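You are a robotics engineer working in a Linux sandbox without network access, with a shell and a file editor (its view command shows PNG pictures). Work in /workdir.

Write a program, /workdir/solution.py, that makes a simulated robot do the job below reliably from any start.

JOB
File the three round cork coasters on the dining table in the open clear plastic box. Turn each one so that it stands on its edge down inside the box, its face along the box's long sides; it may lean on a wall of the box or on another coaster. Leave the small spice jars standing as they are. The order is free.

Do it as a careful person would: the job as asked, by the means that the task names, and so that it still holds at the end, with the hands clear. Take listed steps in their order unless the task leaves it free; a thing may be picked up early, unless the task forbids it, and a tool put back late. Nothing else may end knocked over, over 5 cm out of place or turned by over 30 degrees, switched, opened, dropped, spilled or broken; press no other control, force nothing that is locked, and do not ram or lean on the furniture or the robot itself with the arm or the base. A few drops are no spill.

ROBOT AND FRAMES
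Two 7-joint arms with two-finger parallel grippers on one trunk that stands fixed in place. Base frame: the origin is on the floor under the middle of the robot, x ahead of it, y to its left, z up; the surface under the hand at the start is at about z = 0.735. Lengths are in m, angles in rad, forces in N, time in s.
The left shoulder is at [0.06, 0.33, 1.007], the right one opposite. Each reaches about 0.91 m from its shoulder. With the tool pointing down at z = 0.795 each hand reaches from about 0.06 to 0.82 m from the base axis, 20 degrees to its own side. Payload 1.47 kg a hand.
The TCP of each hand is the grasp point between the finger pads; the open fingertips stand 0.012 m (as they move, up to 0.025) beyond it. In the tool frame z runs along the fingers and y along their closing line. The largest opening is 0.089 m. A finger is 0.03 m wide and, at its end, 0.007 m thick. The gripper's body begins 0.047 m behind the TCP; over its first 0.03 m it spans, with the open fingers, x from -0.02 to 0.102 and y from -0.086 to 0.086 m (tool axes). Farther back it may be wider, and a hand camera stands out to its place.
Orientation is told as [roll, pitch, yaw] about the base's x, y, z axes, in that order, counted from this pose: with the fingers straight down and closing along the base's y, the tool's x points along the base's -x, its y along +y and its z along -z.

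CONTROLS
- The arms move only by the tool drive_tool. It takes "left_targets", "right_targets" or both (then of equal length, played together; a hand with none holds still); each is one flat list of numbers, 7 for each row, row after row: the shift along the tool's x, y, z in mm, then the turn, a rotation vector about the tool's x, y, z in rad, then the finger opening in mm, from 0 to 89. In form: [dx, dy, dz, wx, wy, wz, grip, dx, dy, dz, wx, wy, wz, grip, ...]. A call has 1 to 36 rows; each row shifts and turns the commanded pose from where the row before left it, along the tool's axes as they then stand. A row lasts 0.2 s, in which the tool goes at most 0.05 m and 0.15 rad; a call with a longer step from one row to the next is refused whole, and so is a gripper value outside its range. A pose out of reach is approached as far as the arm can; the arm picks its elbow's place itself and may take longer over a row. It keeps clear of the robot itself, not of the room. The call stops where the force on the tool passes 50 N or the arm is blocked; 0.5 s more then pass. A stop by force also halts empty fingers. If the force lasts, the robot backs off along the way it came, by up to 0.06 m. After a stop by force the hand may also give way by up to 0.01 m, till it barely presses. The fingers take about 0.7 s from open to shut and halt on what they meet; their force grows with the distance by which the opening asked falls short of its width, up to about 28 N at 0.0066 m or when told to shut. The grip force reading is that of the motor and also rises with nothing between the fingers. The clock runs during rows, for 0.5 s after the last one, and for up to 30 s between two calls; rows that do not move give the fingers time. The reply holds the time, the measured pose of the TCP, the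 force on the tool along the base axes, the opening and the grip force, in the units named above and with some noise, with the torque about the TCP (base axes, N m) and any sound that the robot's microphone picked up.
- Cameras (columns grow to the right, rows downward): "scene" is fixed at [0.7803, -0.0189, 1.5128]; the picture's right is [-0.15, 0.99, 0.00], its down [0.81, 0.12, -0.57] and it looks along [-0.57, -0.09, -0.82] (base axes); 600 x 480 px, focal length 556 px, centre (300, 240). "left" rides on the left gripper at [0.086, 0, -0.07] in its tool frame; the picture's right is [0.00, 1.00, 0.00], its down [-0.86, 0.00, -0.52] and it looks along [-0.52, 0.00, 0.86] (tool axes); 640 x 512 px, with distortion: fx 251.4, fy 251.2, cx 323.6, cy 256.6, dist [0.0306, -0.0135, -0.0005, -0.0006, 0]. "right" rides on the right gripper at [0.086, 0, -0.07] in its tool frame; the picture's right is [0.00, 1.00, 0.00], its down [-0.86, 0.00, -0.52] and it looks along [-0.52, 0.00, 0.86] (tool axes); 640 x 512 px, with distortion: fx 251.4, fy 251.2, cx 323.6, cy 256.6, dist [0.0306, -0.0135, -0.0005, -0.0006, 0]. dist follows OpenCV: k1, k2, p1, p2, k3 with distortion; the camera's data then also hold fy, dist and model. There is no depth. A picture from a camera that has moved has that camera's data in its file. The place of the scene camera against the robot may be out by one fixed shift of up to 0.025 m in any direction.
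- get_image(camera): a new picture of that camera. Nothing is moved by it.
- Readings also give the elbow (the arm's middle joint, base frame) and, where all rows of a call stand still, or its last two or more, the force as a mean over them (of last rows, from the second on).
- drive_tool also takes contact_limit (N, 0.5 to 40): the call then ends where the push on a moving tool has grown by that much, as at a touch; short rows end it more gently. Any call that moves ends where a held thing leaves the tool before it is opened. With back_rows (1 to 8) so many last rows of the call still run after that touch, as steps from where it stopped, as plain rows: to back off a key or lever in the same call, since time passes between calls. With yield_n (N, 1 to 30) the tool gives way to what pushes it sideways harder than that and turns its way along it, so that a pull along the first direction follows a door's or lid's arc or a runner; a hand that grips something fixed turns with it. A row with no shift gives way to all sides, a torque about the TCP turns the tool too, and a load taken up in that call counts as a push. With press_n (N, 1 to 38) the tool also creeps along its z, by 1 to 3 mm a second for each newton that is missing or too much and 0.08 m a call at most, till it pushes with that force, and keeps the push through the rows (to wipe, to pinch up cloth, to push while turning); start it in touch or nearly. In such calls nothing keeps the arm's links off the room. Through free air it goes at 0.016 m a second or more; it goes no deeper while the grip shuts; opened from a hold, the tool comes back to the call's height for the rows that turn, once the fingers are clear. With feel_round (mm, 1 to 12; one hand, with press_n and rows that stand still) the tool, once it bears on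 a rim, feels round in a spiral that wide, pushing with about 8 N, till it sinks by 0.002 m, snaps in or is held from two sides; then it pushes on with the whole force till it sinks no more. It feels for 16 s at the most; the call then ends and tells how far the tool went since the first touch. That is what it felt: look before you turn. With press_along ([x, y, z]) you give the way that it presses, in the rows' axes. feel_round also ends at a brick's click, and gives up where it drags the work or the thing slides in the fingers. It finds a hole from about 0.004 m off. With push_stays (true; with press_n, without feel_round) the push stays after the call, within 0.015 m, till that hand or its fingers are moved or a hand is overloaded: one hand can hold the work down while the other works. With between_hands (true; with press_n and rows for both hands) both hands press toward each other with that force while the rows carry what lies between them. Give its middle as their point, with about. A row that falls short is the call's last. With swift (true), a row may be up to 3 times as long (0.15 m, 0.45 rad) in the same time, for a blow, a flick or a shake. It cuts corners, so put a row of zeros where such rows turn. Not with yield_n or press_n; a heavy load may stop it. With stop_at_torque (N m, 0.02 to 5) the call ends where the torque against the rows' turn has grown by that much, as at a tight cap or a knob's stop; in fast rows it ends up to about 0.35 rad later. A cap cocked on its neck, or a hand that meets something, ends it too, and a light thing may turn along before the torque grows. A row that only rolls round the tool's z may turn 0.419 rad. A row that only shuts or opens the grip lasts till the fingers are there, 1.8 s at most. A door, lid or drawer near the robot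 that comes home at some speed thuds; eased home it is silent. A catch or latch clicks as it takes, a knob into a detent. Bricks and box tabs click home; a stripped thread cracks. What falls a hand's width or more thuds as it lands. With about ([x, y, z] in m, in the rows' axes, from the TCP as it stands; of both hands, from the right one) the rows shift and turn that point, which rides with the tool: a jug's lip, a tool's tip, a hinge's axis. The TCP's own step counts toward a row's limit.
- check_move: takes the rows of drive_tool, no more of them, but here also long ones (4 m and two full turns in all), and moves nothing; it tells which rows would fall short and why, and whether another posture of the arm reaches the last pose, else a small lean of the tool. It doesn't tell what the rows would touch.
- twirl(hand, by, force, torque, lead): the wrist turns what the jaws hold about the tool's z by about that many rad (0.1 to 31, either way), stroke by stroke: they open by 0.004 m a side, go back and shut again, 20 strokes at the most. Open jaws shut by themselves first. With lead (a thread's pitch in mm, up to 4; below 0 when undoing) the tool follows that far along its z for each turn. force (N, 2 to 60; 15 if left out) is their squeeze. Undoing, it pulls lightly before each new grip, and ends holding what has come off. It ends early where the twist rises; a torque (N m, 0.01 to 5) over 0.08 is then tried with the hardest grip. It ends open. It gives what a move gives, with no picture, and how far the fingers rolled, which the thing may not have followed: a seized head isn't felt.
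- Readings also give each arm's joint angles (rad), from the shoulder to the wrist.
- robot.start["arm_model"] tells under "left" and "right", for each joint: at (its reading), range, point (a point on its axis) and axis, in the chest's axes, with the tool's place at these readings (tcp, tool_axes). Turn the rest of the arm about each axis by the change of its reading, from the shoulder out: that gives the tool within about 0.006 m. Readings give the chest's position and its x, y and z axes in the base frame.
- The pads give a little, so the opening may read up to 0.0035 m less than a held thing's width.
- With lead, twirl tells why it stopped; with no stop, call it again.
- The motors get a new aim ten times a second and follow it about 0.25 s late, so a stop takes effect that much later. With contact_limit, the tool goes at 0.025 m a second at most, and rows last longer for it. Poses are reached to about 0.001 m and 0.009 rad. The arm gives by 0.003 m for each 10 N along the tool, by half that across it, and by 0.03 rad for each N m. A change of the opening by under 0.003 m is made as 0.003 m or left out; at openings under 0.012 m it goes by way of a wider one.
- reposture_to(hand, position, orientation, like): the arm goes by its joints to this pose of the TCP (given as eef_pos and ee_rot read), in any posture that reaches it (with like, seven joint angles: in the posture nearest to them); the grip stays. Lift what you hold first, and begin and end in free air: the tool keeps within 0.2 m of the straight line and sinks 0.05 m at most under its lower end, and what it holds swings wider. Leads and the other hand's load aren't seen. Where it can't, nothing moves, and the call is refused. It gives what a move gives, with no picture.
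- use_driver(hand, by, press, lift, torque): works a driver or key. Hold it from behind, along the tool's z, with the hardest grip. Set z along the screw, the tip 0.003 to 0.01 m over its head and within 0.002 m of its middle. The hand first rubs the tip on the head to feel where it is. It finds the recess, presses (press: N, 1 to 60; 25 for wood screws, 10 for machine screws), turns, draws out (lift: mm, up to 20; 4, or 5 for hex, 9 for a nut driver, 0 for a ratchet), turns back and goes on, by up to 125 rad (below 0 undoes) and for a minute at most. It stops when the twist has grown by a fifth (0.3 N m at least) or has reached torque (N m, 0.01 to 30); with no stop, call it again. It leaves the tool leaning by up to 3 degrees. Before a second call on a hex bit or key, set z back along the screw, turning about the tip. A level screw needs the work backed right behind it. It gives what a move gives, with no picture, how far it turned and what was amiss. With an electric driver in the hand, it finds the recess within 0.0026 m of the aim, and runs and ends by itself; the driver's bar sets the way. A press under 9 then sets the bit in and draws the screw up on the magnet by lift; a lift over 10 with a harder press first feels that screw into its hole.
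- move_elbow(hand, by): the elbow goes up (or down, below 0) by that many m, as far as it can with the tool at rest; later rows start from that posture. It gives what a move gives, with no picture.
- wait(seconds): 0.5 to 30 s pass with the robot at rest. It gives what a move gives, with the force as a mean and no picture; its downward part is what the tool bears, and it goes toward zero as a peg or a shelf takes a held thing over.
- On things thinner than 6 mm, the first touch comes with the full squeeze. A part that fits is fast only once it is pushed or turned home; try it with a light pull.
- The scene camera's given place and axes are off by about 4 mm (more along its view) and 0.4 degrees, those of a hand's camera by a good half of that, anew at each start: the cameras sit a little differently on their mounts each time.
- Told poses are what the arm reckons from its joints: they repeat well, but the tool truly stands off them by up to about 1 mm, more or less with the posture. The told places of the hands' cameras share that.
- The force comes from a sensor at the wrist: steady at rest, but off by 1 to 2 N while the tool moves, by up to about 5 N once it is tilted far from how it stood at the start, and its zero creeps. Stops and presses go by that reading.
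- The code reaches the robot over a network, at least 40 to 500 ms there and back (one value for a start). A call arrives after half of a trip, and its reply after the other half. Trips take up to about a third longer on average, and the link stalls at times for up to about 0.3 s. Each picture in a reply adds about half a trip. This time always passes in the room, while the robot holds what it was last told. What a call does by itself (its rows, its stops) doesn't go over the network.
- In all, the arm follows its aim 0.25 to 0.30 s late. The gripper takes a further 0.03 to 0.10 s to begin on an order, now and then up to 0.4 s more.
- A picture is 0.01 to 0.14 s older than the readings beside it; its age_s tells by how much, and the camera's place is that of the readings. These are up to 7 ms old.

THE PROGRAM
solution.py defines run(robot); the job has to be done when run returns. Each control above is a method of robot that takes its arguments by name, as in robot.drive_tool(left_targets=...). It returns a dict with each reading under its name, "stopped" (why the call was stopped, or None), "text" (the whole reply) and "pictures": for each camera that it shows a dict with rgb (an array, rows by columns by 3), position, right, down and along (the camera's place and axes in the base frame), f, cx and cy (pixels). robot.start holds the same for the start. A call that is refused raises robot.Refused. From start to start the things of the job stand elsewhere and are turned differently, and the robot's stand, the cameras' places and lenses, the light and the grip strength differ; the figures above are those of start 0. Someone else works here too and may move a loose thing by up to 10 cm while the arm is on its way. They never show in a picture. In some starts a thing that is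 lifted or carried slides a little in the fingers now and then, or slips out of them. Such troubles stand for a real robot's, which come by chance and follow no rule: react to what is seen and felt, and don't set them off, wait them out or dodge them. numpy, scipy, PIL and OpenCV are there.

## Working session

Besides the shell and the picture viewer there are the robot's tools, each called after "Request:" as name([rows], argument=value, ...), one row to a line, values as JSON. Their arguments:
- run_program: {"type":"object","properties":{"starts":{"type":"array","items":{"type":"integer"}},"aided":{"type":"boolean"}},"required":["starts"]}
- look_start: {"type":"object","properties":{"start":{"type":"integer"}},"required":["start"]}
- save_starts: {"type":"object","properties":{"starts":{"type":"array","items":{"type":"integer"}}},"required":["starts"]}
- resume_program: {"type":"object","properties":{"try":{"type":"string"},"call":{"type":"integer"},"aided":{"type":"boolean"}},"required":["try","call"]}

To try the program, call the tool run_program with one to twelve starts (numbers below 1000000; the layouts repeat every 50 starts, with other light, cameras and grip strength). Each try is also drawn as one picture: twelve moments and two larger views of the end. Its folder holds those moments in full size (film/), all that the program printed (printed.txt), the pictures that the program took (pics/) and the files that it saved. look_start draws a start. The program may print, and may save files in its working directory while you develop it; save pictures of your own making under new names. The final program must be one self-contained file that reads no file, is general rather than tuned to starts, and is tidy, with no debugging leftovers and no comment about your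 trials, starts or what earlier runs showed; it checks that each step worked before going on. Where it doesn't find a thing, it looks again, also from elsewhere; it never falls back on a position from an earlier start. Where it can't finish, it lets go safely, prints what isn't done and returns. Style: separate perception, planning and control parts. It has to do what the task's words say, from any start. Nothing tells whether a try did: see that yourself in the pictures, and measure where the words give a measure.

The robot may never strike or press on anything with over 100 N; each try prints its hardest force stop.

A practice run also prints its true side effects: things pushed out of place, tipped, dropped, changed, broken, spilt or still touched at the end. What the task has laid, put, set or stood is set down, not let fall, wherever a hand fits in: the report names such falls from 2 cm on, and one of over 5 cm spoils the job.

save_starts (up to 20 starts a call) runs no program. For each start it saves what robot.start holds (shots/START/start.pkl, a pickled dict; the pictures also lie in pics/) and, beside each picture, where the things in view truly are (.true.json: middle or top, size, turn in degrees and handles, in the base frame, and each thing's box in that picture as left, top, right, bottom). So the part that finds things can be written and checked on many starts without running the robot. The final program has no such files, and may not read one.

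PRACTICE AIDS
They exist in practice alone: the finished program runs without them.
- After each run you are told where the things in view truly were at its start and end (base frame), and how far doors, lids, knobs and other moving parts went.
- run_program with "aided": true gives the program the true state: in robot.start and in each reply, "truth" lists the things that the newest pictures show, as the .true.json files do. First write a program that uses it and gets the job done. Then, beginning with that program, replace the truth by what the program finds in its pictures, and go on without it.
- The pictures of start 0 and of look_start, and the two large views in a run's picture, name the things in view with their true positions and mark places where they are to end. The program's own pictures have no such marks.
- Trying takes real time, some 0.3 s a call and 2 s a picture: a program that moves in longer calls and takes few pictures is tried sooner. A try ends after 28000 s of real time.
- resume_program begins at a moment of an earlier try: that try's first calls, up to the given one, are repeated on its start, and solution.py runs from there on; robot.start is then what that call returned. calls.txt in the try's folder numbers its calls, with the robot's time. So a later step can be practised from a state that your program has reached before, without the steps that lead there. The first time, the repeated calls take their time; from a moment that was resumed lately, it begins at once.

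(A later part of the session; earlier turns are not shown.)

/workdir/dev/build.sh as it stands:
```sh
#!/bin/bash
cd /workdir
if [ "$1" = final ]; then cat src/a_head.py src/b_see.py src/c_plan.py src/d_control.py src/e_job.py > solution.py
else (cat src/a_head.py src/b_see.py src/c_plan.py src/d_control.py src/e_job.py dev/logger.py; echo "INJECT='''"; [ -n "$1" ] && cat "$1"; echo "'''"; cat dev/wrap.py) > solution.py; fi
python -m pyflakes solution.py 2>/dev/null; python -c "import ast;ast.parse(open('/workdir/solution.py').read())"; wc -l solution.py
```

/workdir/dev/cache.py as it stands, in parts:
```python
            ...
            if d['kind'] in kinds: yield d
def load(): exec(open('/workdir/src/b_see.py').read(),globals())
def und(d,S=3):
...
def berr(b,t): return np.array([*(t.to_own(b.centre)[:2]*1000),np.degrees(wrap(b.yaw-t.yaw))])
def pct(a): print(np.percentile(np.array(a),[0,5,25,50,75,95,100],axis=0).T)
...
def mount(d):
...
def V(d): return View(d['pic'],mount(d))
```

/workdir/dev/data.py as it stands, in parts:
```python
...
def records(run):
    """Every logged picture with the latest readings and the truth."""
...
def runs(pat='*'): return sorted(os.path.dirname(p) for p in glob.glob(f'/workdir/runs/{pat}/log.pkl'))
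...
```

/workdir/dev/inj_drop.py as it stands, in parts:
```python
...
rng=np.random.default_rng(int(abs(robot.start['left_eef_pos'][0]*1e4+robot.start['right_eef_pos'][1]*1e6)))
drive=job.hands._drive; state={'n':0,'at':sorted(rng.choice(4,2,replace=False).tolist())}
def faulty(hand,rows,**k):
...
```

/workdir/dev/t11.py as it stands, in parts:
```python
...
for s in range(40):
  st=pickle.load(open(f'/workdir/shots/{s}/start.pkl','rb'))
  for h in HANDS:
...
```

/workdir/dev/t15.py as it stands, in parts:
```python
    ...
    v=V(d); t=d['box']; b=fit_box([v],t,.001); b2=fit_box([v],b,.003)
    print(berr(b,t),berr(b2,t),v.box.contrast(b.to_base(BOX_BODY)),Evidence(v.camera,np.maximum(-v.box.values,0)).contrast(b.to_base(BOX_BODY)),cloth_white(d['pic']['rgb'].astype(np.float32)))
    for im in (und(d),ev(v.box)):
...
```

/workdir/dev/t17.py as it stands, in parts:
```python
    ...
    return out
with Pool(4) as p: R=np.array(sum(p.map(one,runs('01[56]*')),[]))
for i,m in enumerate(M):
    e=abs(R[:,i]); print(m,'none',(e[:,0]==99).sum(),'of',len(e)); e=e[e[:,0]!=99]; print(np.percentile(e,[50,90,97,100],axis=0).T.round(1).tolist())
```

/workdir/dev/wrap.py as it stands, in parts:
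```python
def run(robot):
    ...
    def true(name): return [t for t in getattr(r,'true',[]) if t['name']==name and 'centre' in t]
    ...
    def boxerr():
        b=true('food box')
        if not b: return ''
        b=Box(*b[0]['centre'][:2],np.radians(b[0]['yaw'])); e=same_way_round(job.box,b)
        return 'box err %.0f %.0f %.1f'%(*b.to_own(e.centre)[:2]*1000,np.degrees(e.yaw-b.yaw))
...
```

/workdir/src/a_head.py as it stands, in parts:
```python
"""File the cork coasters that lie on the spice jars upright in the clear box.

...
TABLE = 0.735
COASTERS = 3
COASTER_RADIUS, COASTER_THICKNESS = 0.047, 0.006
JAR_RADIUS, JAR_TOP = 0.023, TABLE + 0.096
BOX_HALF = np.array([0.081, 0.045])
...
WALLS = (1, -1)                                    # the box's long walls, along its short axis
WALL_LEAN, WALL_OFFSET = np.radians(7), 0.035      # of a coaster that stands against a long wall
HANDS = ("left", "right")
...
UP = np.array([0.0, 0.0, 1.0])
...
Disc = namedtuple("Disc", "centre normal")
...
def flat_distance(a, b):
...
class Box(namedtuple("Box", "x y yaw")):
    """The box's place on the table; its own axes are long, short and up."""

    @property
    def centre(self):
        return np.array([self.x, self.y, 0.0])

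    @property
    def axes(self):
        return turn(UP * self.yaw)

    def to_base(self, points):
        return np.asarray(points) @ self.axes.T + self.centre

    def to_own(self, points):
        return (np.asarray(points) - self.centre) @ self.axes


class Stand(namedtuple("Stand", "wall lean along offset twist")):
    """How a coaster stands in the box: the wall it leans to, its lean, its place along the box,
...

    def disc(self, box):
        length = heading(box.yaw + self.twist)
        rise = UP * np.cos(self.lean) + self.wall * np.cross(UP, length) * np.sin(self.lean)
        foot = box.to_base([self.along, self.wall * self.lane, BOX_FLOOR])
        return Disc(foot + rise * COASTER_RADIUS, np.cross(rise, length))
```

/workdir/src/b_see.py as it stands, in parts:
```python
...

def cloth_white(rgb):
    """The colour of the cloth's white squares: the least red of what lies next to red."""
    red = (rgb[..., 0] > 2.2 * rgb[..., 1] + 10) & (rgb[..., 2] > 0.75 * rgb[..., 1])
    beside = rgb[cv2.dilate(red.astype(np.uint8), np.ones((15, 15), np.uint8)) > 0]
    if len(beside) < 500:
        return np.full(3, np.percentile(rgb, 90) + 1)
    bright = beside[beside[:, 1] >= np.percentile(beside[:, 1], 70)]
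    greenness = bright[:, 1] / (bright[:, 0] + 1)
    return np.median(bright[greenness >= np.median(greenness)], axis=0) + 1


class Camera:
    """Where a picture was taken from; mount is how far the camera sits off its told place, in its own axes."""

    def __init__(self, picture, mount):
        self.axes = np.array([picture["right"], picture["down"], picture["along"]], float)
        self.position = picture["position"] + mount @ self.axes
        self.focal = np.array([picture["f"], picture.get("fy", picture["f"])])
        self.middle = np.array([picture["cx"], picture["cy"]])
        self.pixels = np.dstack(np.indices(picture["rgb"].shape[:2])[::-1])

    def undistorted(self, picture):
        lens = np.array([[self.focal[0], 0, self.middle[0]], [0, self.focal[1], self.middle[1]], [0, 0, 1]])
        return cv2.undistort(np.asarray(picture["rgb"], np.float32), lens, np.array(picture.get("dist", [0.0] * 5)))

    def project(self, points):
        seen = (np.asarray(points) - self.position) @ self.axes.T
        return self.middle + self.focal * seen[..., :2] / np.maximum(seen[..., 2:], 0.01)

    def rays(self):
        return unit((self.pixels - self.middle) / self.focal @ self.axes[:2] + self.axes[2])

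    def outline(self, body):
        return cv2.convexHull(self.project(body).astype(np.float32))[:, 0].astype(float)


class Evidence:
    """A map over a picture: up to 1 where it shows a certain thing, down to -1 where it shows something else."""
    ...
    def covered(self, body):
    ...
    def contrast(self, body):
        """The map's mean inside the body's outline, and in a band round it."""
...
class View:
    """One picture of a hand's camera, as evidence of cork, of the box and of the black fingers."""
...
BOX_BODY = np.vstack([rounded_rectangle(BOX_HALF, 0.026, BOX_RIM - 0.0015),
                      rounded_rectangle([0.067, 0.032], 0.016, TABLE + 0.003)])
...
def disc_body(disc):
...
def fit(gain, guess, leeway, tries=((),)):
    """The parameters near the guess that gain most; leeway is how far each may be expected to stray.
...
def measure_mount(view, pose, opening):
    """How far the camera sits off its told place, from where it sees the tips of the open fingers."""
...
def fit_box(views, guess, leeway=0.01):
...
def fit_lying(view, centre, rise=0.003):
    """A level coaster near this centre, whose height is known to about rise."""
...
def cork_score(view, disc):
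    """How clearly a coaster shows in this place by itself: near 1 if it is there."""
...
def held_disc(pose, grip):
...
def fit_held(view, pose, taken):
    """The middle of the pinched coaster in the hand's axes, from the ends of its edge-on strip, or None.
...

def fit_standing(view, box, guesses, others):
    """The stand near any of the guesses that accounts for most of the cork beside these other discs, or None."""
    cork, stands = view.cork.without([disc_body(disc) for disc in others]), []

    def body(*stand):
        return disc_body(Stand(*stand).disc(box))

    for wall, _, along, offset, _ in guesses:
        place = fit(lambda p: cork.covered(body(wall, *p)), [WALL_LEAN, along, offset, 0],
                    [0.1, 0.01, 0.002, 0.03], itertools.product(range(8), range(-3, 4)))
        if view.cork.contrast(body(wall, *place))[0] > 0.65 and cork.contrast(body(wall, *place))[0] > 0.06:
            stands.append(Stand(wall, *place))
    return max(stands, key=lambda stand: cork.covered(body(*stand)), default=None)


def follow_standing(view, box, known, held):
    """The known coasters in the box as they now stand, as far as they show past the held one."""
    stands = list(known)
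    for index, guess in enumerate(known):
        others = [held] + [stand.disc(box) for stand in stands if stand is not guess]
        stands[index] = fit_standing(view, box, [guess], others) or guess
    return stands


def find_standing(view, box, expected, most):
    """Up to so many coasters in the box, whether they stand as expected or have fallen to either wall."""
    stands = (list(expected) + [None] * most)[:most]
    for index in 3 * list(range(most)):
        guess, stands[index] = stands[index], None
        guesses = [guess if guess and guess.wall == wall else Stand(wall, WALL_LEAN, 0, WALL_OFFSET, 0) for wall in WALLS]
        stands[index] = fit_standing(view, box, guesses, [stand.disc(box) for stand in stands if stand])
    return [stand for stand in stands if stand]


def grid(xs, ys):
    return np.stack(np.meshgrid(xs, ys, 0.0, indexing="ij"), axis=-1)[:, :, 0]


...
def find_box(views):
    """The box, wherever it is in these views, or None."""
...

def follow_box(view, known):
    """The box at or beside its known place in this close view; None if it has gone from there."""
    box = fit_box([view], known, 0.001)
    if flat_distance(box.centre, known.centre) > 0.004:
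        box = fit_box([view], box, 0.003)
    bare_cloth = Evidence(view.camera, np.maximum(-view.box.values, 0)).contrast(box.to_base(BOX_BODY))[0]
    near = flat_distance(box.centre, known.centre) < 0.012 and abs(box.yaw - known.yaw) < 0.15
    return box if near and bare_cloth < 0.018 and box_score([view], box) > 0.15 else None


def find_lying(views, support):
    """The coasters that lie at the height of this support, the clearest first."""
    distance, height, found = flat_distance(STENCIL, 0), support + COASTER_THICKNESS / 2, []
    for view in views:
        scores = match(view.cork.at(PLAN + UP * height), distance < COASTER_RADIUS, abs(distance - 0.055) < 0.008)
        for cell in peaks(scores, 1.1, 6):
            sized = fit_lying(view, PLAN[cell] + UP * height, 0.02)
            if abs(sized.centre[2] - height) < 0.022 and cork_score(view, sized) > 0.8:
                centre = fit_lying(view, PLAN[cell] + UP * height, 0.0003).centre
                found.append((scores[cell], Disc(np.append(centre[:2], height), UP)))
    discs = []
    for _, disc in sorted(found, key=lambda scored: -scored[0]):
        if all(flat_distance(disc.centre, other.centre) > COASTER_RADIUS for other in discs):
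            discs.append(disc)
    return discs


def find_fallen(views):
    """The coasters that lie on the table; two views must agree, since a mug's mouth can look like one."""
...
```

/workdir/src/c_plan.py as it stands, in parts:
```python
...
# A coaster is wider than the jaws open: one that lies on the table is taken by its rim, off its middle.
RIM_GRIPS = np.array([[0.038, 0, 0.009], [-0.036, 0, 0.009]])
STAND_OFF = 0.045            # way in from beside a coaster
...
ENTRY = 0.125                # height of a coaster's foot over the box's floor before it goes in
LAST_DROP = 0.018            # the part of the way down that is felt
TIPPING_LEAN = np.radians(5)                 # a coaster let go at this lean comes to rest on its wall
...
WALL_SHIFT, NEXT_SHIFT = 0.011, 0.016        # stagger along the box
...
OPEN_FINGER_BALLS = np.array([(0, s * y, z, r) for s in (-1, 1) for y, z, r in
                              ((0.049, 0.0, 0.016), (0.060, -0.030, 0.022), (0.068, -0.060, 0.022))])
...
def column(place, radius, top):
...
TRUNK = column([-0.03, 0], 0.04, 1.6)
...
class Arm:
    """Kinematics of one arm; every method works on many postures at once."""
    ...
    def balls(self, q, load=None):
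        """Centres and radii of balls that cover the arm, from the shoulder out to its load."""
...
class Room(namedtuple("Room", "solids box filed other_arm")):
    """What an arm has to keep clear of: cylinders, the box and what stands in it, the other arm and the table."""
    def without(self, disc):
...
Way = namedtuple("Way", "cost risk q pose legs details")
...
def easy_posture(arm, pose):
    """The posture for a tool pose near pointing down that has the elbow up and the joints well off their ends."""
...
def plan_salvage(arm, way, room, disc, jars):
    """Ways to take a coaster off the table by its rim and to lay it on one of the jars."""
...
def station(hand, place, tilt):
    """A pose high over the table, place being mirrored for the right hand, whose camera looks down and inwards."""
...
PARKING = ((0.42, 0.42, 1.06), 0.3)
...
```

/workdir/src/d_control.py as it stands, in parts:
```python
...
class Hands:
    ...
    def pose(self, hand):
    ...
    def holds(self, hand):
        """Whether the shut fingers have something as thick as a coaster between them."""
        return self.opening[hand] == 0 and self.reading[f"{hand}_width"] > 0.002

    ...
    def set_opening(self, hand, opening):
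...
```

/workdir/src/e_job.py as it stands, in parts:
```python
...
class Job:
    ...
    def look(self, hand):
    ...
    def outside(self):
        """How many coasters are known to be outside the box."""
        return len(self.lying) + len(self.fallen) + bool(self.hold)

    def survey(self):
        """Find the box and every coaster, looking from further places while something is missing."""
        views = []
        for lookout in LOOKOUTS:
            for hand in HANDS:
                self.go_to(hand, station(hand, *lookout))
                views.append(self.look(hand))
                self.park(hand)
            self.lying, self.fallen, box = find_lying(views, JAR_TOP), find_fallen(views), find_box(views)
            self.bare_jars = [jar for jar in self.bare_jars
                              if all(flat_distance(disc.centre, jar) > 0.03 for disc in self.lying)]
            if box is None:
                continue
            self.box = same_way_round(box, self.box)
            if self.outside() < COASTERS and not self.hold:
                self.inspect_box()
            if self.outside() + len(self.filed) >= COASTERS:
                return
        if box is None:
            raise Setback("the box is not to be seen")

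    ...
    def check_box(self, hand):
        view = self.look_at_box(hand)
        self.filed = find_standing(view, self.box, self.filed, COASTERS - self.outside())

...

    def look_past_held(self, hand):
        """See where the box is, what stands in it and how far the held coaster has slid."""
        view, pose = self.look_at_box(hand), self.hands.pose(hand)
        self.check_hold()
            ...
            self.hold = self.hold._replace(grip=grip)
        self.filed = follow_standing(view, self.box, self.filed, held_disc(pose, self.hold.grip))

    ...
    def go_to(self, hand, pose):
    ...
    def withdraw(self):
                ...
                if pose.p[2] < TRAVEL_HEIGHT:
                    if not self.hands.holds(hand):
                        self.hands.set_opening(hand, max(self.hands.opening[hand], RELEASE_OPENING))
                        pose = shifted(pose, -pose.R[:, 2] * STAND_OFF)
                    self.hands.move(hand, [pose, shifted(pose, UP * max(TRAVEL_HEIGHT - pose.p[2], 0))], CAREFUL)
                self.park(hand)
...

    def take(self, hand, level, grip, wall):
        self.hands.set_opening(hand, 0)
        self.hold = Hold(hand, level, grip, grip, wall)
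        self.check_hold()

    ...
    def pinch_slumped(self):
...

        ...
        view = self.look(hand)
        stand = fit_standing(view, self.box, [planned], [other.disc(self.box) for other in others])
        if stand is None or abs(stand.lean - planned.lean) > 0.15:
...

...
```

View /workdir/dev/v.png

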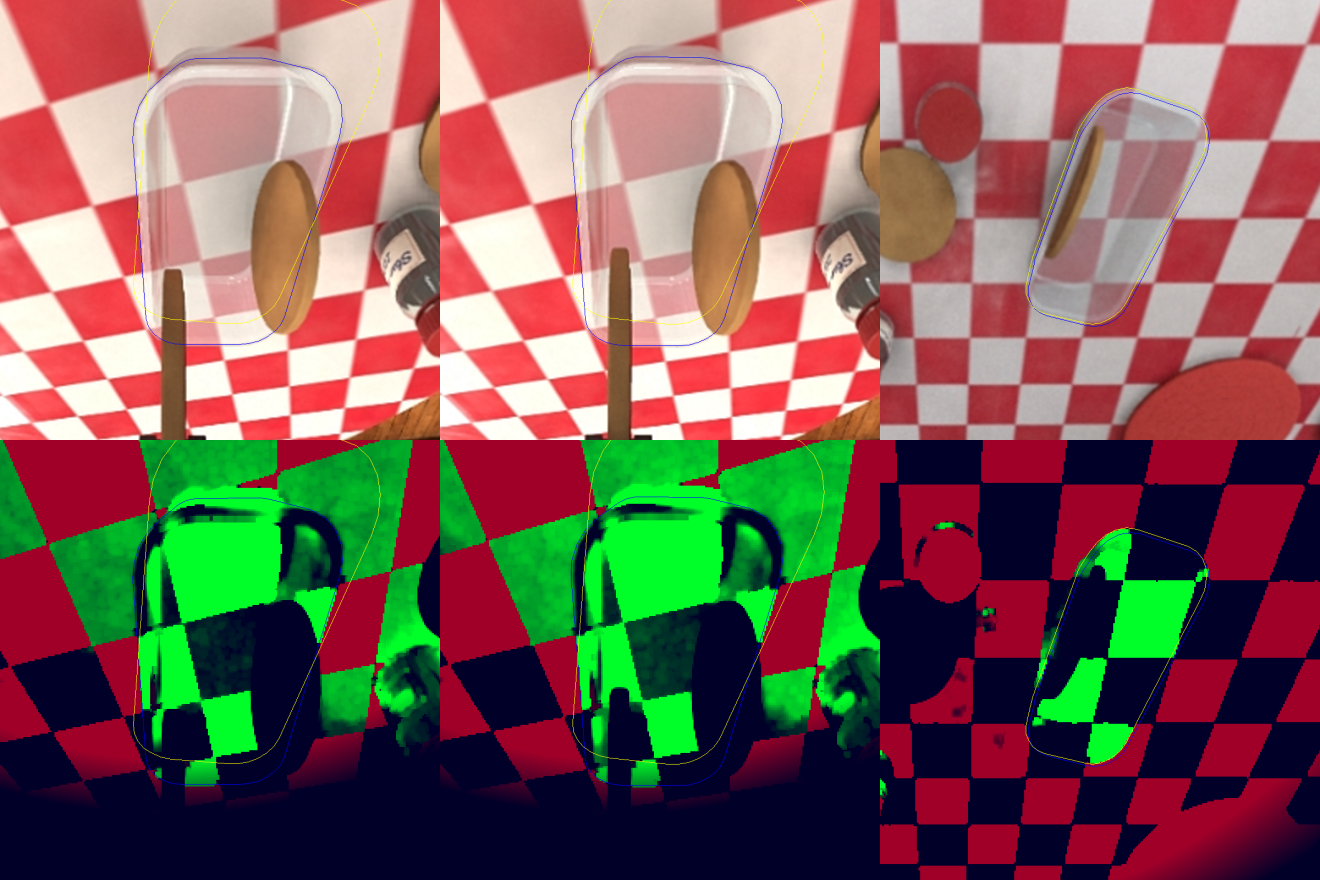

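```bash
cd /workdir; python - <<'EOF'
p='src/b_see.py'; s=open(p).read()
s=s.replace('''    """The colour of the cloth's white squares: the least red of what lies next to red."""''','''    """The colour of the cloth's white squares: the least red of what lies next to red and is not overexposed."""''')
s=s.replace('''    beside = rgb[cv2.dilate(red.astype(np.uint8), np.ones((15, 15), np.uint8)) > 0]
''','''    beside = rgb[(cv2.dilate(red.astype(np.uint8), np.ones((15, 15), np.uint8)) > 0) & (rgb.max(axis=-1) < 248)]
''')
a=s.index('def follow_box'); b=s.index('def find_lying')
s=s[:a]+'''def follow_box(view, known):
    """The box at or beside its known place in this close view; None if bare cloth shows there."""
    fitted = fit_box([view], known, 0.001)
    if flat_distance(fitted.centre, known.centre) > 0.004:
        fitted = fit_box([view], fitted, 0.003)
    near = flat_distance(fitted.centre, known.centre) < 0.012 and abs(fitted.yaw - known.yaw) < 0.15
    box = fitted if near else known
    body, bare_cloth = box.to_base(BOX_BODY), Evidence(view.camera, np.maximum(-view.box.values, 0))
    return box if bare_cloth.contrast(body)[0] < 0.018 and view.box.contrast(body)[0] > 0.06 else None


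'''+s[b:]
a=s.index('def fit_standing'); b=s.index('def grid(')
s=s[:a]+'''def fit_standing(view, box, guesses, others):
    """The stand near any of the guesses that accounts for most of the cork beside these other discs, or None."""
    cork, stands = view.cork.without([disc_body(disc) for disc in others]), []

    def gain(stand):
        return cork.covered(disc_body(stand.disc(box))) - 1e6 * stand.overreach

    for wall, _, along, offset, _ in guesses:
        stand = Stand(wall, *fit(lambda place: gain(Stand(wall, *place)), [WALL_LEAN, along, offset, 0],
                                 [0.1, 0.01, 0.002, 0.03], itertools.product(range(8), range(-3, 4))))
        body = disc_body(stand.disc(box))
        if view.cork.contrast(body)[0] > 0.65 and cork.contrast(body)[0] > 0.06:
            stands.append(stand)
    return max(stands, key=gain, default=None)


def follow_standing(view, box, known, outside):
    """The known coasters in the box as they now stand, as far as they show past those outside it."""
    stands = list(known)
    for index, guess in enumerate(known):
        others = outside + [stand.disc(box) for stand in stands if stand is not guess]
        stands[index] = fit_standing(view, box, [guess], others) or guess
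    return stands


def find_standing(view, box, expected, outside):
    """The coasters that are not outside the box, whether they stand as expected or have fallen to either wall."""
    most = max(COASTERS - len(outside), 0)
    stands = (expected + [None] * most)[:most]
    for index in 3 * list(range(most)):
        guess, stands[index] = stands[index], None
        guesses = [guess if guess and guess.wall == wall else Stand(wall, WALL_LEAN, 0, WALL_OFFSET, 0) for wall in WALLS]
        stands[index] = fit_standing(view, box, guesses, outside + [stand.disc(box) for stand in stands if stand])
    return [stand for stand in stands if stand]


'''+s[b:]
open(p,'w').write(s)

p='src/a_head.py'; s=open(p).read()
s=s.replace('''    def disc(self, box):
''','''    @property
    def overreach(self):
        """How far it would stick through the box's walls."""
        ends = abs(self.along) + COASTER_RADIUS - BOX_HALF[0]
        sides = max(abs(self.offset), abs(self.lane) + 0.006) + COASTER_THICKNESS / 2 - BOX_HALF[1]
        return max(ends, sides, 0)

    def disc(self, box):
''')
open(p,'w').write(s)

p='src/c_plan.py'; s=open(p).read()
s=s.replace("RIM_GRIPS = np.array([[0.038, 0, 0.009], [-0.036, 0, 0.009]])","RIM_GRIPS = np.array([[0.036, 0, 0.009], [-0.034, 0, 0.009]])\nRIM_OPENING = 0.075")
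open(p,'w').write(s)

p='src/d_control.py'; s=open(p).read()
s=s.replace('''        """Whether the shut fingers have something as thick as a coaster between them."""
        return self.opening[hand] == 0 and self.reading[f"{hand}_width"] > 0.002''','''        """Whether something keeps the fingers farther apart than they are told to be."""
        return self.reading[f"{hand}_width"] > self.opening[hand] + 0.002''')
open(p,'w').write(s)

p='src/e_job.py'; s=open(p).read()
s=s.replace('''                self.go_to(hand, station(hand, *lookout))
                views.append(self.look(hand))
''','''                if not self.hands.holds(hand):
                    self.go_to(hand, station(hand, *lookout))
                views.append(self.look(hand))
''')
s=s.replace('''        """How many coasters are known to be outside the box."""
        return len(self.lying) + len(self.fallen) + bool(self.hold)
''','''        """The coasters that are known to be outside the box."""
        held = [held_disc(self.hands.pose(self.hold.hand), self.hold.grip)] if self.hold else []
        return self.lying + self.fallen + held
''')
s=s.replace("if self.outside() < COASTERS and","if len(self.outside()) < COASTERS and").replace("if self.outside() + len(self.filed)","if len(self.outside()) + len(self.filed)")
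s=s.replace("COASTERS - self.outside())","self.outside())")
s=s.replace("self.filed, held_disc(pose, self.hold.grip))","self.filed, self.outside())")
s=s.replace("[planned], [other.disc(self.box) for other in others])","[planned], self.outside() + [other.disc(self.box) for other in others])")
s=s.replace('''        self.hands.set_opening(hand, 0)
        self.hold = Hold''','''        self.hands.set_opening(hand, 0 if wall else RIM_OPENING)
        self.hold = Hold''')
open(p,'w').write(s)
EOF
cat > dev/t18.py <<'EOF'
exec(open('/workdir/dev/cache.py').read())
from multiprocessing import Pool
import sys
def inbox(d,t):
    o=d['box'].to_own(t['centre']); return abs(o[0])<.07 and abs(o[1])<.045 and o[2]<.81
def truth(d):
    return sorted((round(d['box'].to_own(t['centre'])[1]*1000),round(d['box'].to_own(t['centre'])[0]*1000),round(abs(90-t['tilt']))) for t in d['coasters'] if inbox(d,t))
def seen(st,box): return sorted((round(box.to_own(s.disc(box).centre)[1]*1000),round(s.along*1000),round(np.degrees(s.lean))) for s in st)
def one(r):
    out=[]; prev=None
    for d in records(r):
        if d['cam']=='scene' or 'check_box' not in d['tag']: continue
        T=truth(d)
        if (T,d['cam'],d['tag'])==prev: continue
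        prev=(T,d['cam'],d['tag']); v=V(d); box=follow_box(v,d['box']) or d['box']; t0=time.time()
        outside=[Disc(np.array(t['centre']),UP) for t in d['coasters'] if not inbox(d,t) and abs(90-t['tilt'])>80]
        exp=[Stand(int(np.sign(y) or 1),WALL_LEAN,np.sign(a)*.012,.035 if abs(y)>29 else .028,0) for y,a,l in T if l<15]
        res=seen(find_standing(v,box,exp,outside),box)
        ok=len(res)==len(T) and all(abs(p[0]-q[0])<5 and abs(p[2]-q[2])<5 for p,q in zip(res,T))
        out.append((ok,os.path.basename(r),d['i'],T,res))
    return out
with Pool(4) as p: R=sum(p.map(one,runs(sys.argv[1])),[])
print(len(R),np.sum([x[0] for x in R]))
for x in R:
    if not x[0] or any(t[2]>15 for t in x[3]): print(*x)
EOF
export OMP_NUM_THREADS=1; python dev/t15.py; python dev/t18.py '01[5689]*' | cut -c1-200; sed -i "s/runs('01\[56\]\*')/runs('01[5689]*')/; s/; print(np.percentile/; len(e) and print(np.percentile/" dev/t17.py; python dev/t17.py
```

```text
[-0.634 -0.324 -0.301] [-1.265 -0.75   0.5  ] (np.float64(0.29462711735472125), np.float64(-0.21575051287653288)) (np.float64(0.00013972993921585546), np.float64(0.21702869477651884)) [217. 172. 165.]
[-0.241 -0.72   0.344] [-1.109 -0.902  0.383] (np.float64(0.2865550189670297), np.float64(-0.22442349968570252)) (np.float64(-4.5858050898859645e-05), np.float64(0.22423416093847554)) [216. 169. 163.]
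[-1.452 -2.538  0.109] [-1.674 -3.076  0.256] (np.float64(0.42192911420450296), np.float64(-0.4225911213984012)) (np.float64(0.0009756875371188164), np.float64(0.440846981590013)) [193. 188. 188.]
90 90
True 015_start1 66 [(-34, -8, 4), (4, 25, 45), (13, 11, 44)] [(-34, -9, 3), (4, 25, 44), (14, 10, 43)]
True 015_start1 77 [(-34, -8, 4), (4, 25, 44), (11, 10, 44)] [(-35, -8, 3), (4, 26, 43), (13, 11, 40)]
True 019_start23 48 [(-28, -17, 22), (33, 10, 8)] [(-28, -15, 21), (34, 11, 7)]
True 019_start23 72 [(-11, -11, 46), (-2, 2, 46)] [(-10, -10, 44), (-2, 2, 44)]
0 none 0 of 287
[[0.7, 1.8, 2.6, 5.7], [0.7, 1.7, 2.2, 3.4], [0.2, 0.6, 0.8, 1.3]]
0.003 none 0 of 287
[[0.9, 2.2, 2.9, 5.6], [0.7, 1.8, 2.4, 3.7], [0.4, 1.1, 1.5, 2.2]]
0.006 none 0 of 287
[[1.1, 3.7, 5.3, 6.1], [0.8, 2.2, 3.0, 6.5], [0.4, 1.4, 2.4, 3.2]]
0.01 none 12 of 287
[[1.1, 3.2, 7.5, 9.8], [0.9, 2.0, 3.9, 11.0], [0.4, 1.7, 3.4, 8.1]]
0.015 none 258 of 287
[[12.8, 14.9, 15.0, 15.0], [3.0, 6.8, 8.6, 12.5], [2.1, 5.7, 6.6, 9.1]]
0.025 none 274 of 287
[[24.1, 24.9, 25.0, 25.0], [2.9, 9.4, 13.1, 15.2], [5.8, 9.7, 9.8, 9.8]]
0.05 none 286 of 287
[[43.9, 43.9, 43.9, 43.9], [23.9, 23.9, 23.9, 23.9], [15.7, 15.7, 15.7, 15.7]]
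0.1 none 287 of 287
```

```bash
cd /workdir; cat > dev/t19.py <<'EOF'
exec(open('/workdir/dev/cache.py').read())
from multiprocessing import Pool
def white2(pic):
    cam=Camera(pic,np.zeros(3)); rgb=cv2.GaussianBlur(cam.undistorted(pic),(0,0),.7)
    steep=-cam.rays()[...,2]>.75
    red=(rgb[...,0]>2.2*rgb[...,1]+10)&(rgb[...,2]>.75*rgb[...,1])&steep
    b=rgb[(cv2.dilate(red.astype(np.uint8),np.ones((15,15),np.uint8))>0)&steep]
    if len(b)<500: return np.full(3,np.nan)
    b=b[b[:,1]>=np.percentile(b[:,1],70)]; g=b[:,1]/(b[:,0]+1)
    return np.median(b[g>=np.median(g)],axis=0)+1
def one(r):
    out={}
    for d in records(r):
        if d['cam']!='scene' and d['i']<70: out.setdefault(d['cam'],[]).append(white2(d['pic']))
    return [(os.path.basename(r),c,np.array(w)) for c,w in out.items()]
with Pool(4) as p: R=sum(p.map(one,runs('01[689]*')),[])
dev=[]
for r,c,w in R:
    ch=np.c_[w[:,0],w[:,1]/w[:,0],w[:,2]/w[:,0]]; dev+=list(np.c_[ch[1:,0]/ch[0,0],ch[1:,1:]-ch[0,1:]])
    if w[0].max()>235 or 'start27' in r: print(r,c,w[0],np.nanmin(ch,0),np.nanmax(ch,0))
dev=np.array(dev); print(len(dev),np.isnan(dev[:,0]).sum()); pct(dev[~np.isnan(dev[:,0])]); pct([w[0] for _,_,w in R])
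EOF
OMP_NUM_THREADS=1 python dev/t19.py
```

```text
018_start68 left [250.213 235.414 232.395] [147.635   0.355   0.384] [250.213   0.941   0.929]
019_start27 right [253.196 233.877 221.065] [202.501   0.891   0.841] [255.969   0.991   0.934]
019_start27 left [201.437 195.993 196.235] [188.661   0.97    0.965] [229.981   0.976   0.981]
475 2
[[ 0.534  0.722  0.866  0.945  1.025  1.135  1.328]
 [-0.72  -0.557 -0.033 -0.013 -0.003  0.007  0.067]
 [-0.738 -0.493 -0.039 -0.022 -0.008  0.006  0.061]]
[[141.122 163.184 174.077 191.837 204.393 225.944 253.196]
 [135.367 158.003 169.35  183.325 198.014 216.44  235.414]
 [132.435 152.837 163.75  178.573 196.603 222.395 234.065]]
```

```bash
cd /workdir; python - <<'EOF'
p='src/b_see.py'; s=open(p).read()
a=s.index('def cloth_white'); b=s.index('class Camera')
s=s[:a]+'''def cloth_white(rgb):
    """The colour of the cloth's white squares: the least red of what lies next to red and is not overexposed."""
    red = (rgb[..., 0] > 2.2 * rgb[..., 1] + 10) & (rgb[..., 2] > 0.75 * rgb[..., 1])
    beside = rgb[cv2.dilate(red.astype(np.uint8), np.ones((15, 15), np.uint8)) > 0]
    level = np.percentile(beside[:, 1] if len(beside) else rgb, 85) + 1
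    usable = beside[(beside[:, 1] > 0.6 * level) & (beside.max(axis=1) < 248)]
    if len(usable) < 200:
        return np.full(3, level)
    tints = usable / usable[:, 1:2]
    return level * np.median(tints[tints[:, 0] < np.percentile(tints[:, 0], 10) + 0.05], axis=0)


'''+s[b:]
open(p,'w').write(s)
EOF
cat > dev/t20.py <<'EOF'
exec(open('/workdir/dev/cache.py').read())
from multiprocessing import Pool
new=cloth_white; src=open('/workdir/dev/src_v2/b_see.py').read(); ns=dict(np=np,cv2=cv2); exec(src[src.index('def cloth_white'):src.index('class Camera')],ns); old=ns['cloth_white']
def one(r):
    global cloth_white
    out=[]; rng=np.random.default_rng(int(r.split('start')[1]))
    for d in records(r):
        if d['cam']=='scene' or d['i']>70 and d['i'] not in (161,183) or not ('look_past_held' in d['tag'] or 'check_box' in d['tag'] or 'survey' in d['tag']): continue
        m=mount(d); t=d['box'] or [e for e in records(r) if e['box']][0]['box']; row=[]; rgb=d['pic']['rgb'].astype(float)
        w=old(rgb.astype(np.float32)); cast=np.array([1,rng.uniform(.9,1),1]); cast[2]=cast[1]**1.7
        for gain in (np.ones(3),265/w[0]*cast*w[0]/w):
            pic={**d['pic'],'rgb':np.clip(rgb*gain,0,255).astype(np.uint8)}
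            for cloth_white in (old,new):
                v=View(pic,m); b=fit_box([v],t,.003); body=t.to_base(BOX_BODY)
                pos=Evidence(v.camera,np.maximum(v.box.values,0)).contrast(body)
                row.append([*abs(berr(b,t)),*pos,Evidence(v.camera,np.maximum(-v.box.values,0)).contrast(body)[0]])
        out.append(row)
    return out
with Pool(4) as p: R=np.array(sum(p.map(one,runs('01[689]*')),[]))
print(R.shape,'along across yaw inner bandpos bare; percentiles 0 50 95 100')
for i,n in enumerate(('old','new','old bright','new bright')): print(n,np.percentile(R[:,i],[0,50,95,100],axis=0).T.round(2).tolist())
EOF
OMP_NUM_THREADS=1 python dev/t20.py;  python dev/t15.py
```

```text
(313, 4, 6) along across yaw inner bandpos bare; percentiles 0 50 95 100
old [[0.0, 1.04, 3.79, 23.49], [0.0, 0.78, 3.36, 7.47], [0.0, 0.38, 1.3, 7.99], [0.0, 0.34, 0.48, 0.52], [-0.0, 0.01, 0.05, 0.35], [-0.0, 0.0, 0.01, 0.02]]
new [[0.0, 1.07, 3.57, 6.24], [0.0, 0.72, 3.27, 7.29], [0.0, 0.37, 1.34, 3.1], [0.0, 0.34, 0.47, 0.52], [-0.0, 0.01, 0.04, 0.07], [-0.0, 0.0, 0.01, 0.02]]
old bright [[0.0, 1.2, 4.78, 24.68], [0.0, 0.78, 3.87, 18.06], [0.0, 0.43, 1.61, 8.69], [0.0, 0.35, 0.49, 0.64], [-0.0, 0.03, 0.14, 0.46], [-0.0, 0.0, 0.01, 0.02]]
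new bright [[0.0, 1.07, 3.51, 6.21], [0.0, 0.75, 3.27, 6.93], [0.0, 0.4, 1.32, 3.12], [0.0, 0.33, 0.47, 0.52], [-0.0, 0.01, 0.04, 0.07], [-0.0, 0.0, 0.01, 0.02]]
[ 3.137 -0.228 -0.316] [ 4.261 -0.089 -0.535] (np.float64(0.3864051690431158), np.float64(-0.23039296203261533)) (np.float64(0.0007958647344218033), np.float64(0.24147548863488383)) [268.072 245.    229.614]
[ 4.516 -0.545  0.076] [ 4.896 -0.401 -0.309] (np.float64(0.37863100689938883), np.float64(-0.251843201483608)) (np.float64(0.001089565536408179), np.float64(0.2588125705788357)) [272.655 249.    233.356]
[-1.898 -2.588  0.158] [-1.681 -3.122  0.248] (np.float64(0.4227618909801435), np.float64(-0.4520178665987511)) (np.float64(-0.0012045725564136887), np.float64(0.47404020054476564)) [186.113 181.    181.   ]
```

```bash
cd /workdir; sed -i 's/bare_cloth.contrast(body)\[0\] < 0.018/bare_cloth.contrast(body)[0] < 0.024/' src/b_see.py; cat > dev/stress.py <<'EOF'
exec(open('/workdir/dev/cache.py').read())
from multiprocessing import Pool
import sys,collections
KINDS={'plain':(1,[1,1,1],0,0),'dark':(.65,[1,1,1],0,3),'bright':(1.3,[1,1,1],0,0),'warm':(1,[1.08,1,.9],0,0),'cold':(1,[.92,1,1.1],0,0),'green':(1,[.95,1.05,.95],0,0),'blur':(1,[1,1,1],.9,4)}
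def degrade(pic,kind,rng):
    g,c,b,n=KINDS[kind]; rgb=pic['rgb']*g*np.array(c)
    if b: rgb=cv2.GaussianBlur(rgb,(0,0),b)
    return {**pic,'rgb':np.clip(rgb+rng.normal(0,n,rgb.shape),0,255).astype(np.uint8)}
def inbox(d,t):
    o=d['box'].to_own(t['centre']); return abs(o[0])<.07 and abs(o[1])<.045 and o[2]<.81
def one(a):
    r,kind=a; rng=np.random.default_rng(0); D=[d for d in records(r) if d['cam']!='scene' and d['i']<72]; bad=[]; name=os.path.basename(r)
    M={d['cam']:measure_mount(View(degrade(d['pic'],kind,rng),np.zeros(3)),d['pose'],d['width']) for d in D if d['i']==0}
    Vw=lambda d: View(degrade(d['pic'],kind,rng),M[d['cam']])
    for d in D:
        if d['i']==0 and np.linalg.norm(M[d['cam']]-mount(d))>.0015: bad.append(('mount',name,d['cam'],(M[d['cam']]-mount(d))*1000))
    S=[d for d in D if 'survey' in d['tag']][:2]; sv=[Vw(d) for d in S]; t0=[d['box'] for d in D if d['box']][0]
    C=np.array([t['centre'] for t in S[0]['coasters']+S[1]['coasters']]); L=find_lying(sv,JAR_TOP); F=find_fallen(sv); box=find_box(sv)
    if len(L)!=3 or F or max(flat_distance(C,l.centre).min() for l in L)>.008: bad.append(('lying',name,len(L),len(F)))
    if box is None or (abs(berr(box,t0))>[8,6,5]).any(): bad.append(('find_box',name,box and berr(box,t0))); box=t0
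    for d in D:
        tag=d['tag']
        if 'pinch_next' in tag:
            v=Vw(d); c=min((np.array(t['centre']) for t in d['coasters']),key=lambda c:np.linalg.norm(c-d['pose'].p-d['pose'].R[:,2]*.095)) if d['coasters'] else None
            if c is None: continue
            if d['pose'].p[2]>.9:
                e=fit_lying(v,c+[.002,.002,0])
                if cork_score(v,e)<.7 or np.linalg.norm(e.centre-c)>.007: bad.append(('over',name,d['i'],cork_score(v,e),(e.centre-c)*1000))
            elif v.cork.contrast(disc_body(Disc(c,UP)))[0]<.35: bad.append(('beside',name,d['i'],v.cork.contrast(disc_body(Disc(c,UP)))[0]))
        elif 'look_past_held' in tag or 'check_box' in tag:
            v=Vw(d); b=follow_box(v,box)
            if b is None or (abs(berr(b,d['box']))>[7,3.5,3]).any(): bad.append(('follow',name,d['i'],b and berr(b,d['box'])))
            box=b or box
            if 'held' in tag:
                g=min(((np.array(t['centre'])-d['pose'].p)@d['pose'].R for t in d['coasters']),key=np.linalg.norm); e=fit_held(v,d['pose'],np.array([0,0,.046 if abs(g[0])>.02 else .05]))
                if e is None or (abs(e-g)>[.005,1,.006]).any(): bad.append(('held',name,d['i'],g*1000,e is not None and e*1000))
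            else:
                T=sorted((d['box'].to_own(t['centre'])[1]*1000,d['box'].to_own(t['centre'])[0]*1000,abs(90-t['tilt'])) for t in d['coasters'] if inbox(d,t))
                s=1 if np.cos(box.yaw-d['box'].yaw)>0 else -1
                exp=[Stand(int(s*np.sign(y)),WALL_LEAN,s*np.sign(a)*.012,.035 if abs(y)>29 else .028,0) for y,a,l in T]
                st=find_standing(v,box,exp,[Disc(np.array(t['centre']),UP) for t in d['coasters'] if not inbox(d,t)])
                res=sorted((d['box'].to_own(x.disc(box).centre)[1]*1000,x.along*1000,np.degrees(x.lean)) for x in st)
                if len(res)!=len(T) or any(abs(p[0]-q[0])>5 or abs(p[2]-q[2])>6 for p,q in zip(res,T)): bad.append(('stand',name,d['i'],np.round(T).tolist(),np.round(res).tolist()))
    return kind,bad
kinds=sys.argv[2:] or list(KINDS)
with Pool(4) as p: R=p.map(one,[(r,k) for k in kinds for r in runs(sys.argv[1])],1)
for k in kinds:
    B=sum((b for kk,b in R if kk==k),[]); print(k,dict(collections.Counter(b[0] for b in B)))
    for b in B[:5]: print('   ',*b)
EOF
OMP_NUM_THREADS=1 timeout 570 python dev/stress.py '01[68]*' | cut -c1-200
```

```text
multiprocessing.pool.RemoteTraceback: 
"""
Traceback (most recent call last):
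  File "/workdir/dev/stress.py", line 13, in one
    M={d['cam']:measure_mount(View(degrade(d['pic'],kind,rng),np.zeros(3)),d['pose'],d['width']) for d in D if d['i']==0}
                                   ~~~~~~~^^^^^^^^^^^^^^^^^^^
  File "/workdir/dev/stress.py", line 7, in degrade
    if b: rgb=cv2.GaussianBlur(rgb,(0,0),b)
              ~~~~~~~~~~~~~~~~^^^^^^^^^^^^^
cv2.error: OpenCV(4.12.0) /io/opencv/modules/imgproc/src/filter.simd.hpp:2998: error: (-213:The function/feature is not implemented) Unsupported combination of source format (=20), and buffer format (=21) in function 'getLinearRowFilter'

"""

The above exception was the direct cause of the following exception:

Traceback (most recent call last):
  File "/workdir/dev/stress.py", line 46, in <module>
    with Pool(4) as p: R=p.map(one,[(r,k) for k in kinds for r in runs(sys.argv[1])],1)
                         ~~~~~^^^^^^^^^^^^^^^^^^^^^^^^^^^^^^^^^^^^^^^^^^^^^^^^^^^^^^^^^
cv2.error: OpenCV(4.12.0) /io/opencv/modules/imgproc/src/filter.simd.hpp:2998: error: (-213:The function/feature is not implemented) Unsupported combination of source format (=20), and buffer format (=21) in function 'getLinearRowFilter'
```

```bash
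cd /workdir; sed -i "s/rgb=pic\['rgb'\]\*g\*np.array(c)/rgb=pic['rgb'].astype(float)*g*np.array(c)/" dev/stress.py; OMP_NUM_THREADS=1 timeout 575 python dev/stress.py '01[68]*' 2>&1 | cut -c1-200 | tail -50
```

```text
plain {'held': 38}
    held 016_start1 25 [-22.124  23.623 168.524] False
    held 016_start1 46 [-41.884  33.805 157.312] False
    held 016_start1 66 [  3.506 -30.319 164.481] False
    held 016_start13 24 [ 48.808  25.839 161.039] False
    held 016_start13 44 [ 25.69  -39.698 172.515] False
dark {'held': 41}
    held 016_start1 25 [-22.124  23.623 168.524] False
    held 016_start1 46 [-41.884  33.805 157.312] False
    held 016_start1 66 [  3.506 -30.319 164.481] False
    held 016_start13 24 [ 48.808  25.839 161.039] False
    held 016_start13 44 [ 25.69  -39.698 172.515] False
bright {'held': 38}
    held 016_start1 25 [-22.124  23.623 168.524] False
    held 016_start1 46 [-41.884  33.805 157.312] False
    held 016_start1 66 [  3.506 -30.319 164.481] False
    held 016_start13 24 [ 48.808  25.839 161.039] False
    held 016_start13 44 [ 25.69  -39.698 172.515] False
warm {'held': 38}
    held 016_start1 25 [-22.124  23.623 168.524] False
    held 016_start1 46 [-41.884  33.805 157.312] False
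    held 016_start1 66 [  3.506 -30.319 164.481] False
    held 016_start13 24 [ 48.808  25.839 161.039] False
    held 016_start13 44 [ 25.69  -39.698 172.515] False
cold {'held': 38}
    held 016_start1 25 [-22.124  23.623 168.524] False
    held 016_start1 46 [-41.884  33.805 157.312] False
    held 016_start1 66 [  3.506 -30.319 164.481] False
    held 016_start13 24 [ 48.808  25.839 161.039] False
    held 016_start13 44 [ 25.69  -39.698 172.515] False
green {'held': 38}
    held 016_start1 25 [-22.124  23.623 168.524] False
    held 016_start1 46 [-41.884  33.805 157.312] False
    held 016_start1 66 [  3.506 -30.319 164.481] False
    held 016_start13 24 [ 48.808  25.839 161.039] False
    held 016_start13 44 [ 25.69  -39.698 172.515] False
blur {'held': 40}
    held 016_start1 25 [-22.124  23.623 168.524] False
    held 016_start1 46 [-41.884  33.805 157.312] False
    held 016_start1 66 [  3.506 -30.319 164.481] False
    held 016_start13 24 [ 48.808  25.839 161.039] False
    held 016_start13 44 [ 25.69  -39.698 172.515] False
```

```bash
cd /workdir; sed -i "s/if 'held' in tag:/if 'look_past_held' in tag:/" dev/stress.py; OMP_NUM_THREADS=1 timeout 575 python dev/stress.py '01[68]*' 2>&1 | cut -c1-200 | tail -40
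```

```text
plain {'held': 2, 'stand': 1}
    held 016_start17 37 [ 5.068  0.915 61.443] [ 8.27  0.   48.  ]
    stand 016_start7 64 [[-29.0, -20.0, 6.0], [-24.0, 14.0, 6.0], [33.0, 9.0, 8.0]] [[-34.0, -16.0, 1.0], [-25.0, 13.0, 6.0], [33.0, 7.0, 7.0]]
    held 018_start62 17 [ 1.791  0.212 55.434] [ 4.486  0.    48.   ]
dark {'held': 5}
    held 016_start17 37 [ 5.068  0.915 61.443] [ 8.296  0.    48.   ]
    held 016_start35 38 [ 0.009 -0.226 50.531] False
    held 016_start7 38 [-0.185 -0.49  49.44 ] False
    held 018_start62 17 [ 1.791  0.212 55.434] [ 4.48  0.   48.  ]
    held 018_start62 59 [-31.243  -0.245  45.366] False
bright {'held': 2}
    held 016_start17 37 [ 5.068  0.915 61.443] [ 8.296  0.    48.   ]
    held 018_start62 17 [ 1.791  0.212 55.434] [ 4.485  0.    48.   ]
warm {'held': 2}
    held 016_start17 37 [ 5.068  0.915 61.443] [ 8.295  0.    48.   ]
    held 018_start62 17 [ 1.791  0.212 55.434] [ 4.494  0.    48.   ]
cold {'held': 2}
    held 016_start17 37 [ 5.068  0.915 61.443] [ 8.292  0.    48.   ]
    held 018_start62 17 [ 1.791  0.212 55.434] [ 4.488  0.    48.   ]
green {'held': 2}
    held 016_start17 37 [ 5.068  0.915 61.443] [ 8.271  0.    48.   ]
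    held 018_start62 17 [ 1.791  0.212 55.434] [ 4.472  0.    48.   ]
blur {'held': 4}
    held 016_start17 37 [ 5.068  0.915 61.443] [ 8.345  0.    48.   ]
    held 016_start7 38 [-0.185 -0.49  49.44 ] False
    held 018_start62 17 [ 1.791  0.212 55.434] [ 4.472  0.    48.   ]
    held 018_start62 59 [-31.243  -0.245  45.366] False
```

```bash
cd /workdir; sed -i 's/^LAST_DROP = 0.018 /LAST_DROP = 0.022 /' src/c_plan.py; cat > dev/t21.py <<'EOF'
exec(open('/workdir/dev/cache.py').read()); exec(open('/workdir/src/c_plan.py').read())
from multiprocessing import Pool
def setup(s):
    st=pickle.load(open(f'/workdir/shots/{s}/start.pkl','rb')); arms={h:Arm(st,h) for h in HANDS}
    T=sum((json.load(open(f)).get('things',[]) if isinstance(json.load(open(f)),dict) else json.load(open(f)) for f in glob.glob(f'/workdir/shots/{s}/pics/*.true.json')),[])
    return st,arms,T
def one(s):
    st,arms,T=setup(s); b=[t for t in T if t['name']=='food box' and 'centre' in t]
    if not b: return []
    box=Box(*b[0]['centre'][:2],np.radians(b[0]['yaw'])); jars=list({tuple(t['centre']) for t in T if t['name']=='cork coaster'}); jars=[np.array(j) for j in jars]
    q={h:easy_posture(arms[h],station(h,*PARKING)) for h in HANDS}; rng=np.random.default_rng(s); out=[]
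    filed=[Stand(w,WALL_LEAN,w*WALL_SHIFT,WALL_OFFSET,0) for w in WALLS]
    while len(out)<6:
        c=jars[rng.integers(len(jars))]; f=rng.uniform(0,1); p=c*(1-f)+box.centre*f+rng.normal(0,.05,3); p[2]=TABLE+.003
        o=abs(box.to_own(p)[:2])-[.067,.032]
        if np.linalg.norm(np.maximum(o,0))<.05 or min(flat_distance(p,j) for j in jars)<.07 or p[0]<.28: continue
        t0=time.time(); ways=[]
        for h in HANDS:
            o=HANDS[1-HANDS.index(h)]; c,r=arms[o].balls(q[o][None],OPEN_FINGER_BALLS)
            room=Room([column(j,JAR_RADIUS,JAR_TOP) for j in jars]+[TRUNK,column(arms[o].shoulder,.08,1.08)],box,filed,(c[0],r))
            ways+=plan_salvage(arms[h],Way(0,0,q[h],station(h,*PARKING),[],{}),room,Disc(p,UP),jars)
        out.append((bool(ways),s,p.round(3),round(time.time()-t0,1)))
    return out
with Pool(4) as p: R=sum(p.map(one,range(0,40,2)),[])
print(len(R),sum(r[0] for r in R),np.mean([r[3] for r in R])); print([r[1:3] for r in R if not r[0]][:10])
EOF
OMP_NUM_THREADS=1 python dev/t21.py 2>&1 | tail -8 | cut -c1-600
```

```text
120 111 2.416666666666666
[(0, array([ 0.499, -0.187,  0.738])), (0, array([ 0.439, -0.083,  0.738])), (14, array([0.54 , 0.176, 0.738])), (18, array([0.494, 0.112, 0.738])), (28, array([0.462, 0.065, 0.738])), (28, array([0.469, 0.1  , 0.738])), (30, array([0.717, 0.033, 0.738])), (34, array([0.821, 0.124, 0.738])), (36, array([ 0.452, -0.074,  0.738]))]
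```

```bash
cd /workdir; sed -i "s/sorted(rng.choice(4,2,replace=False).tolist())/[int(rng.integers(3))]/" dev/inj_drop.py; dev/build.sh dev/inj_drop.py
```

```text
1364 solution.py
```

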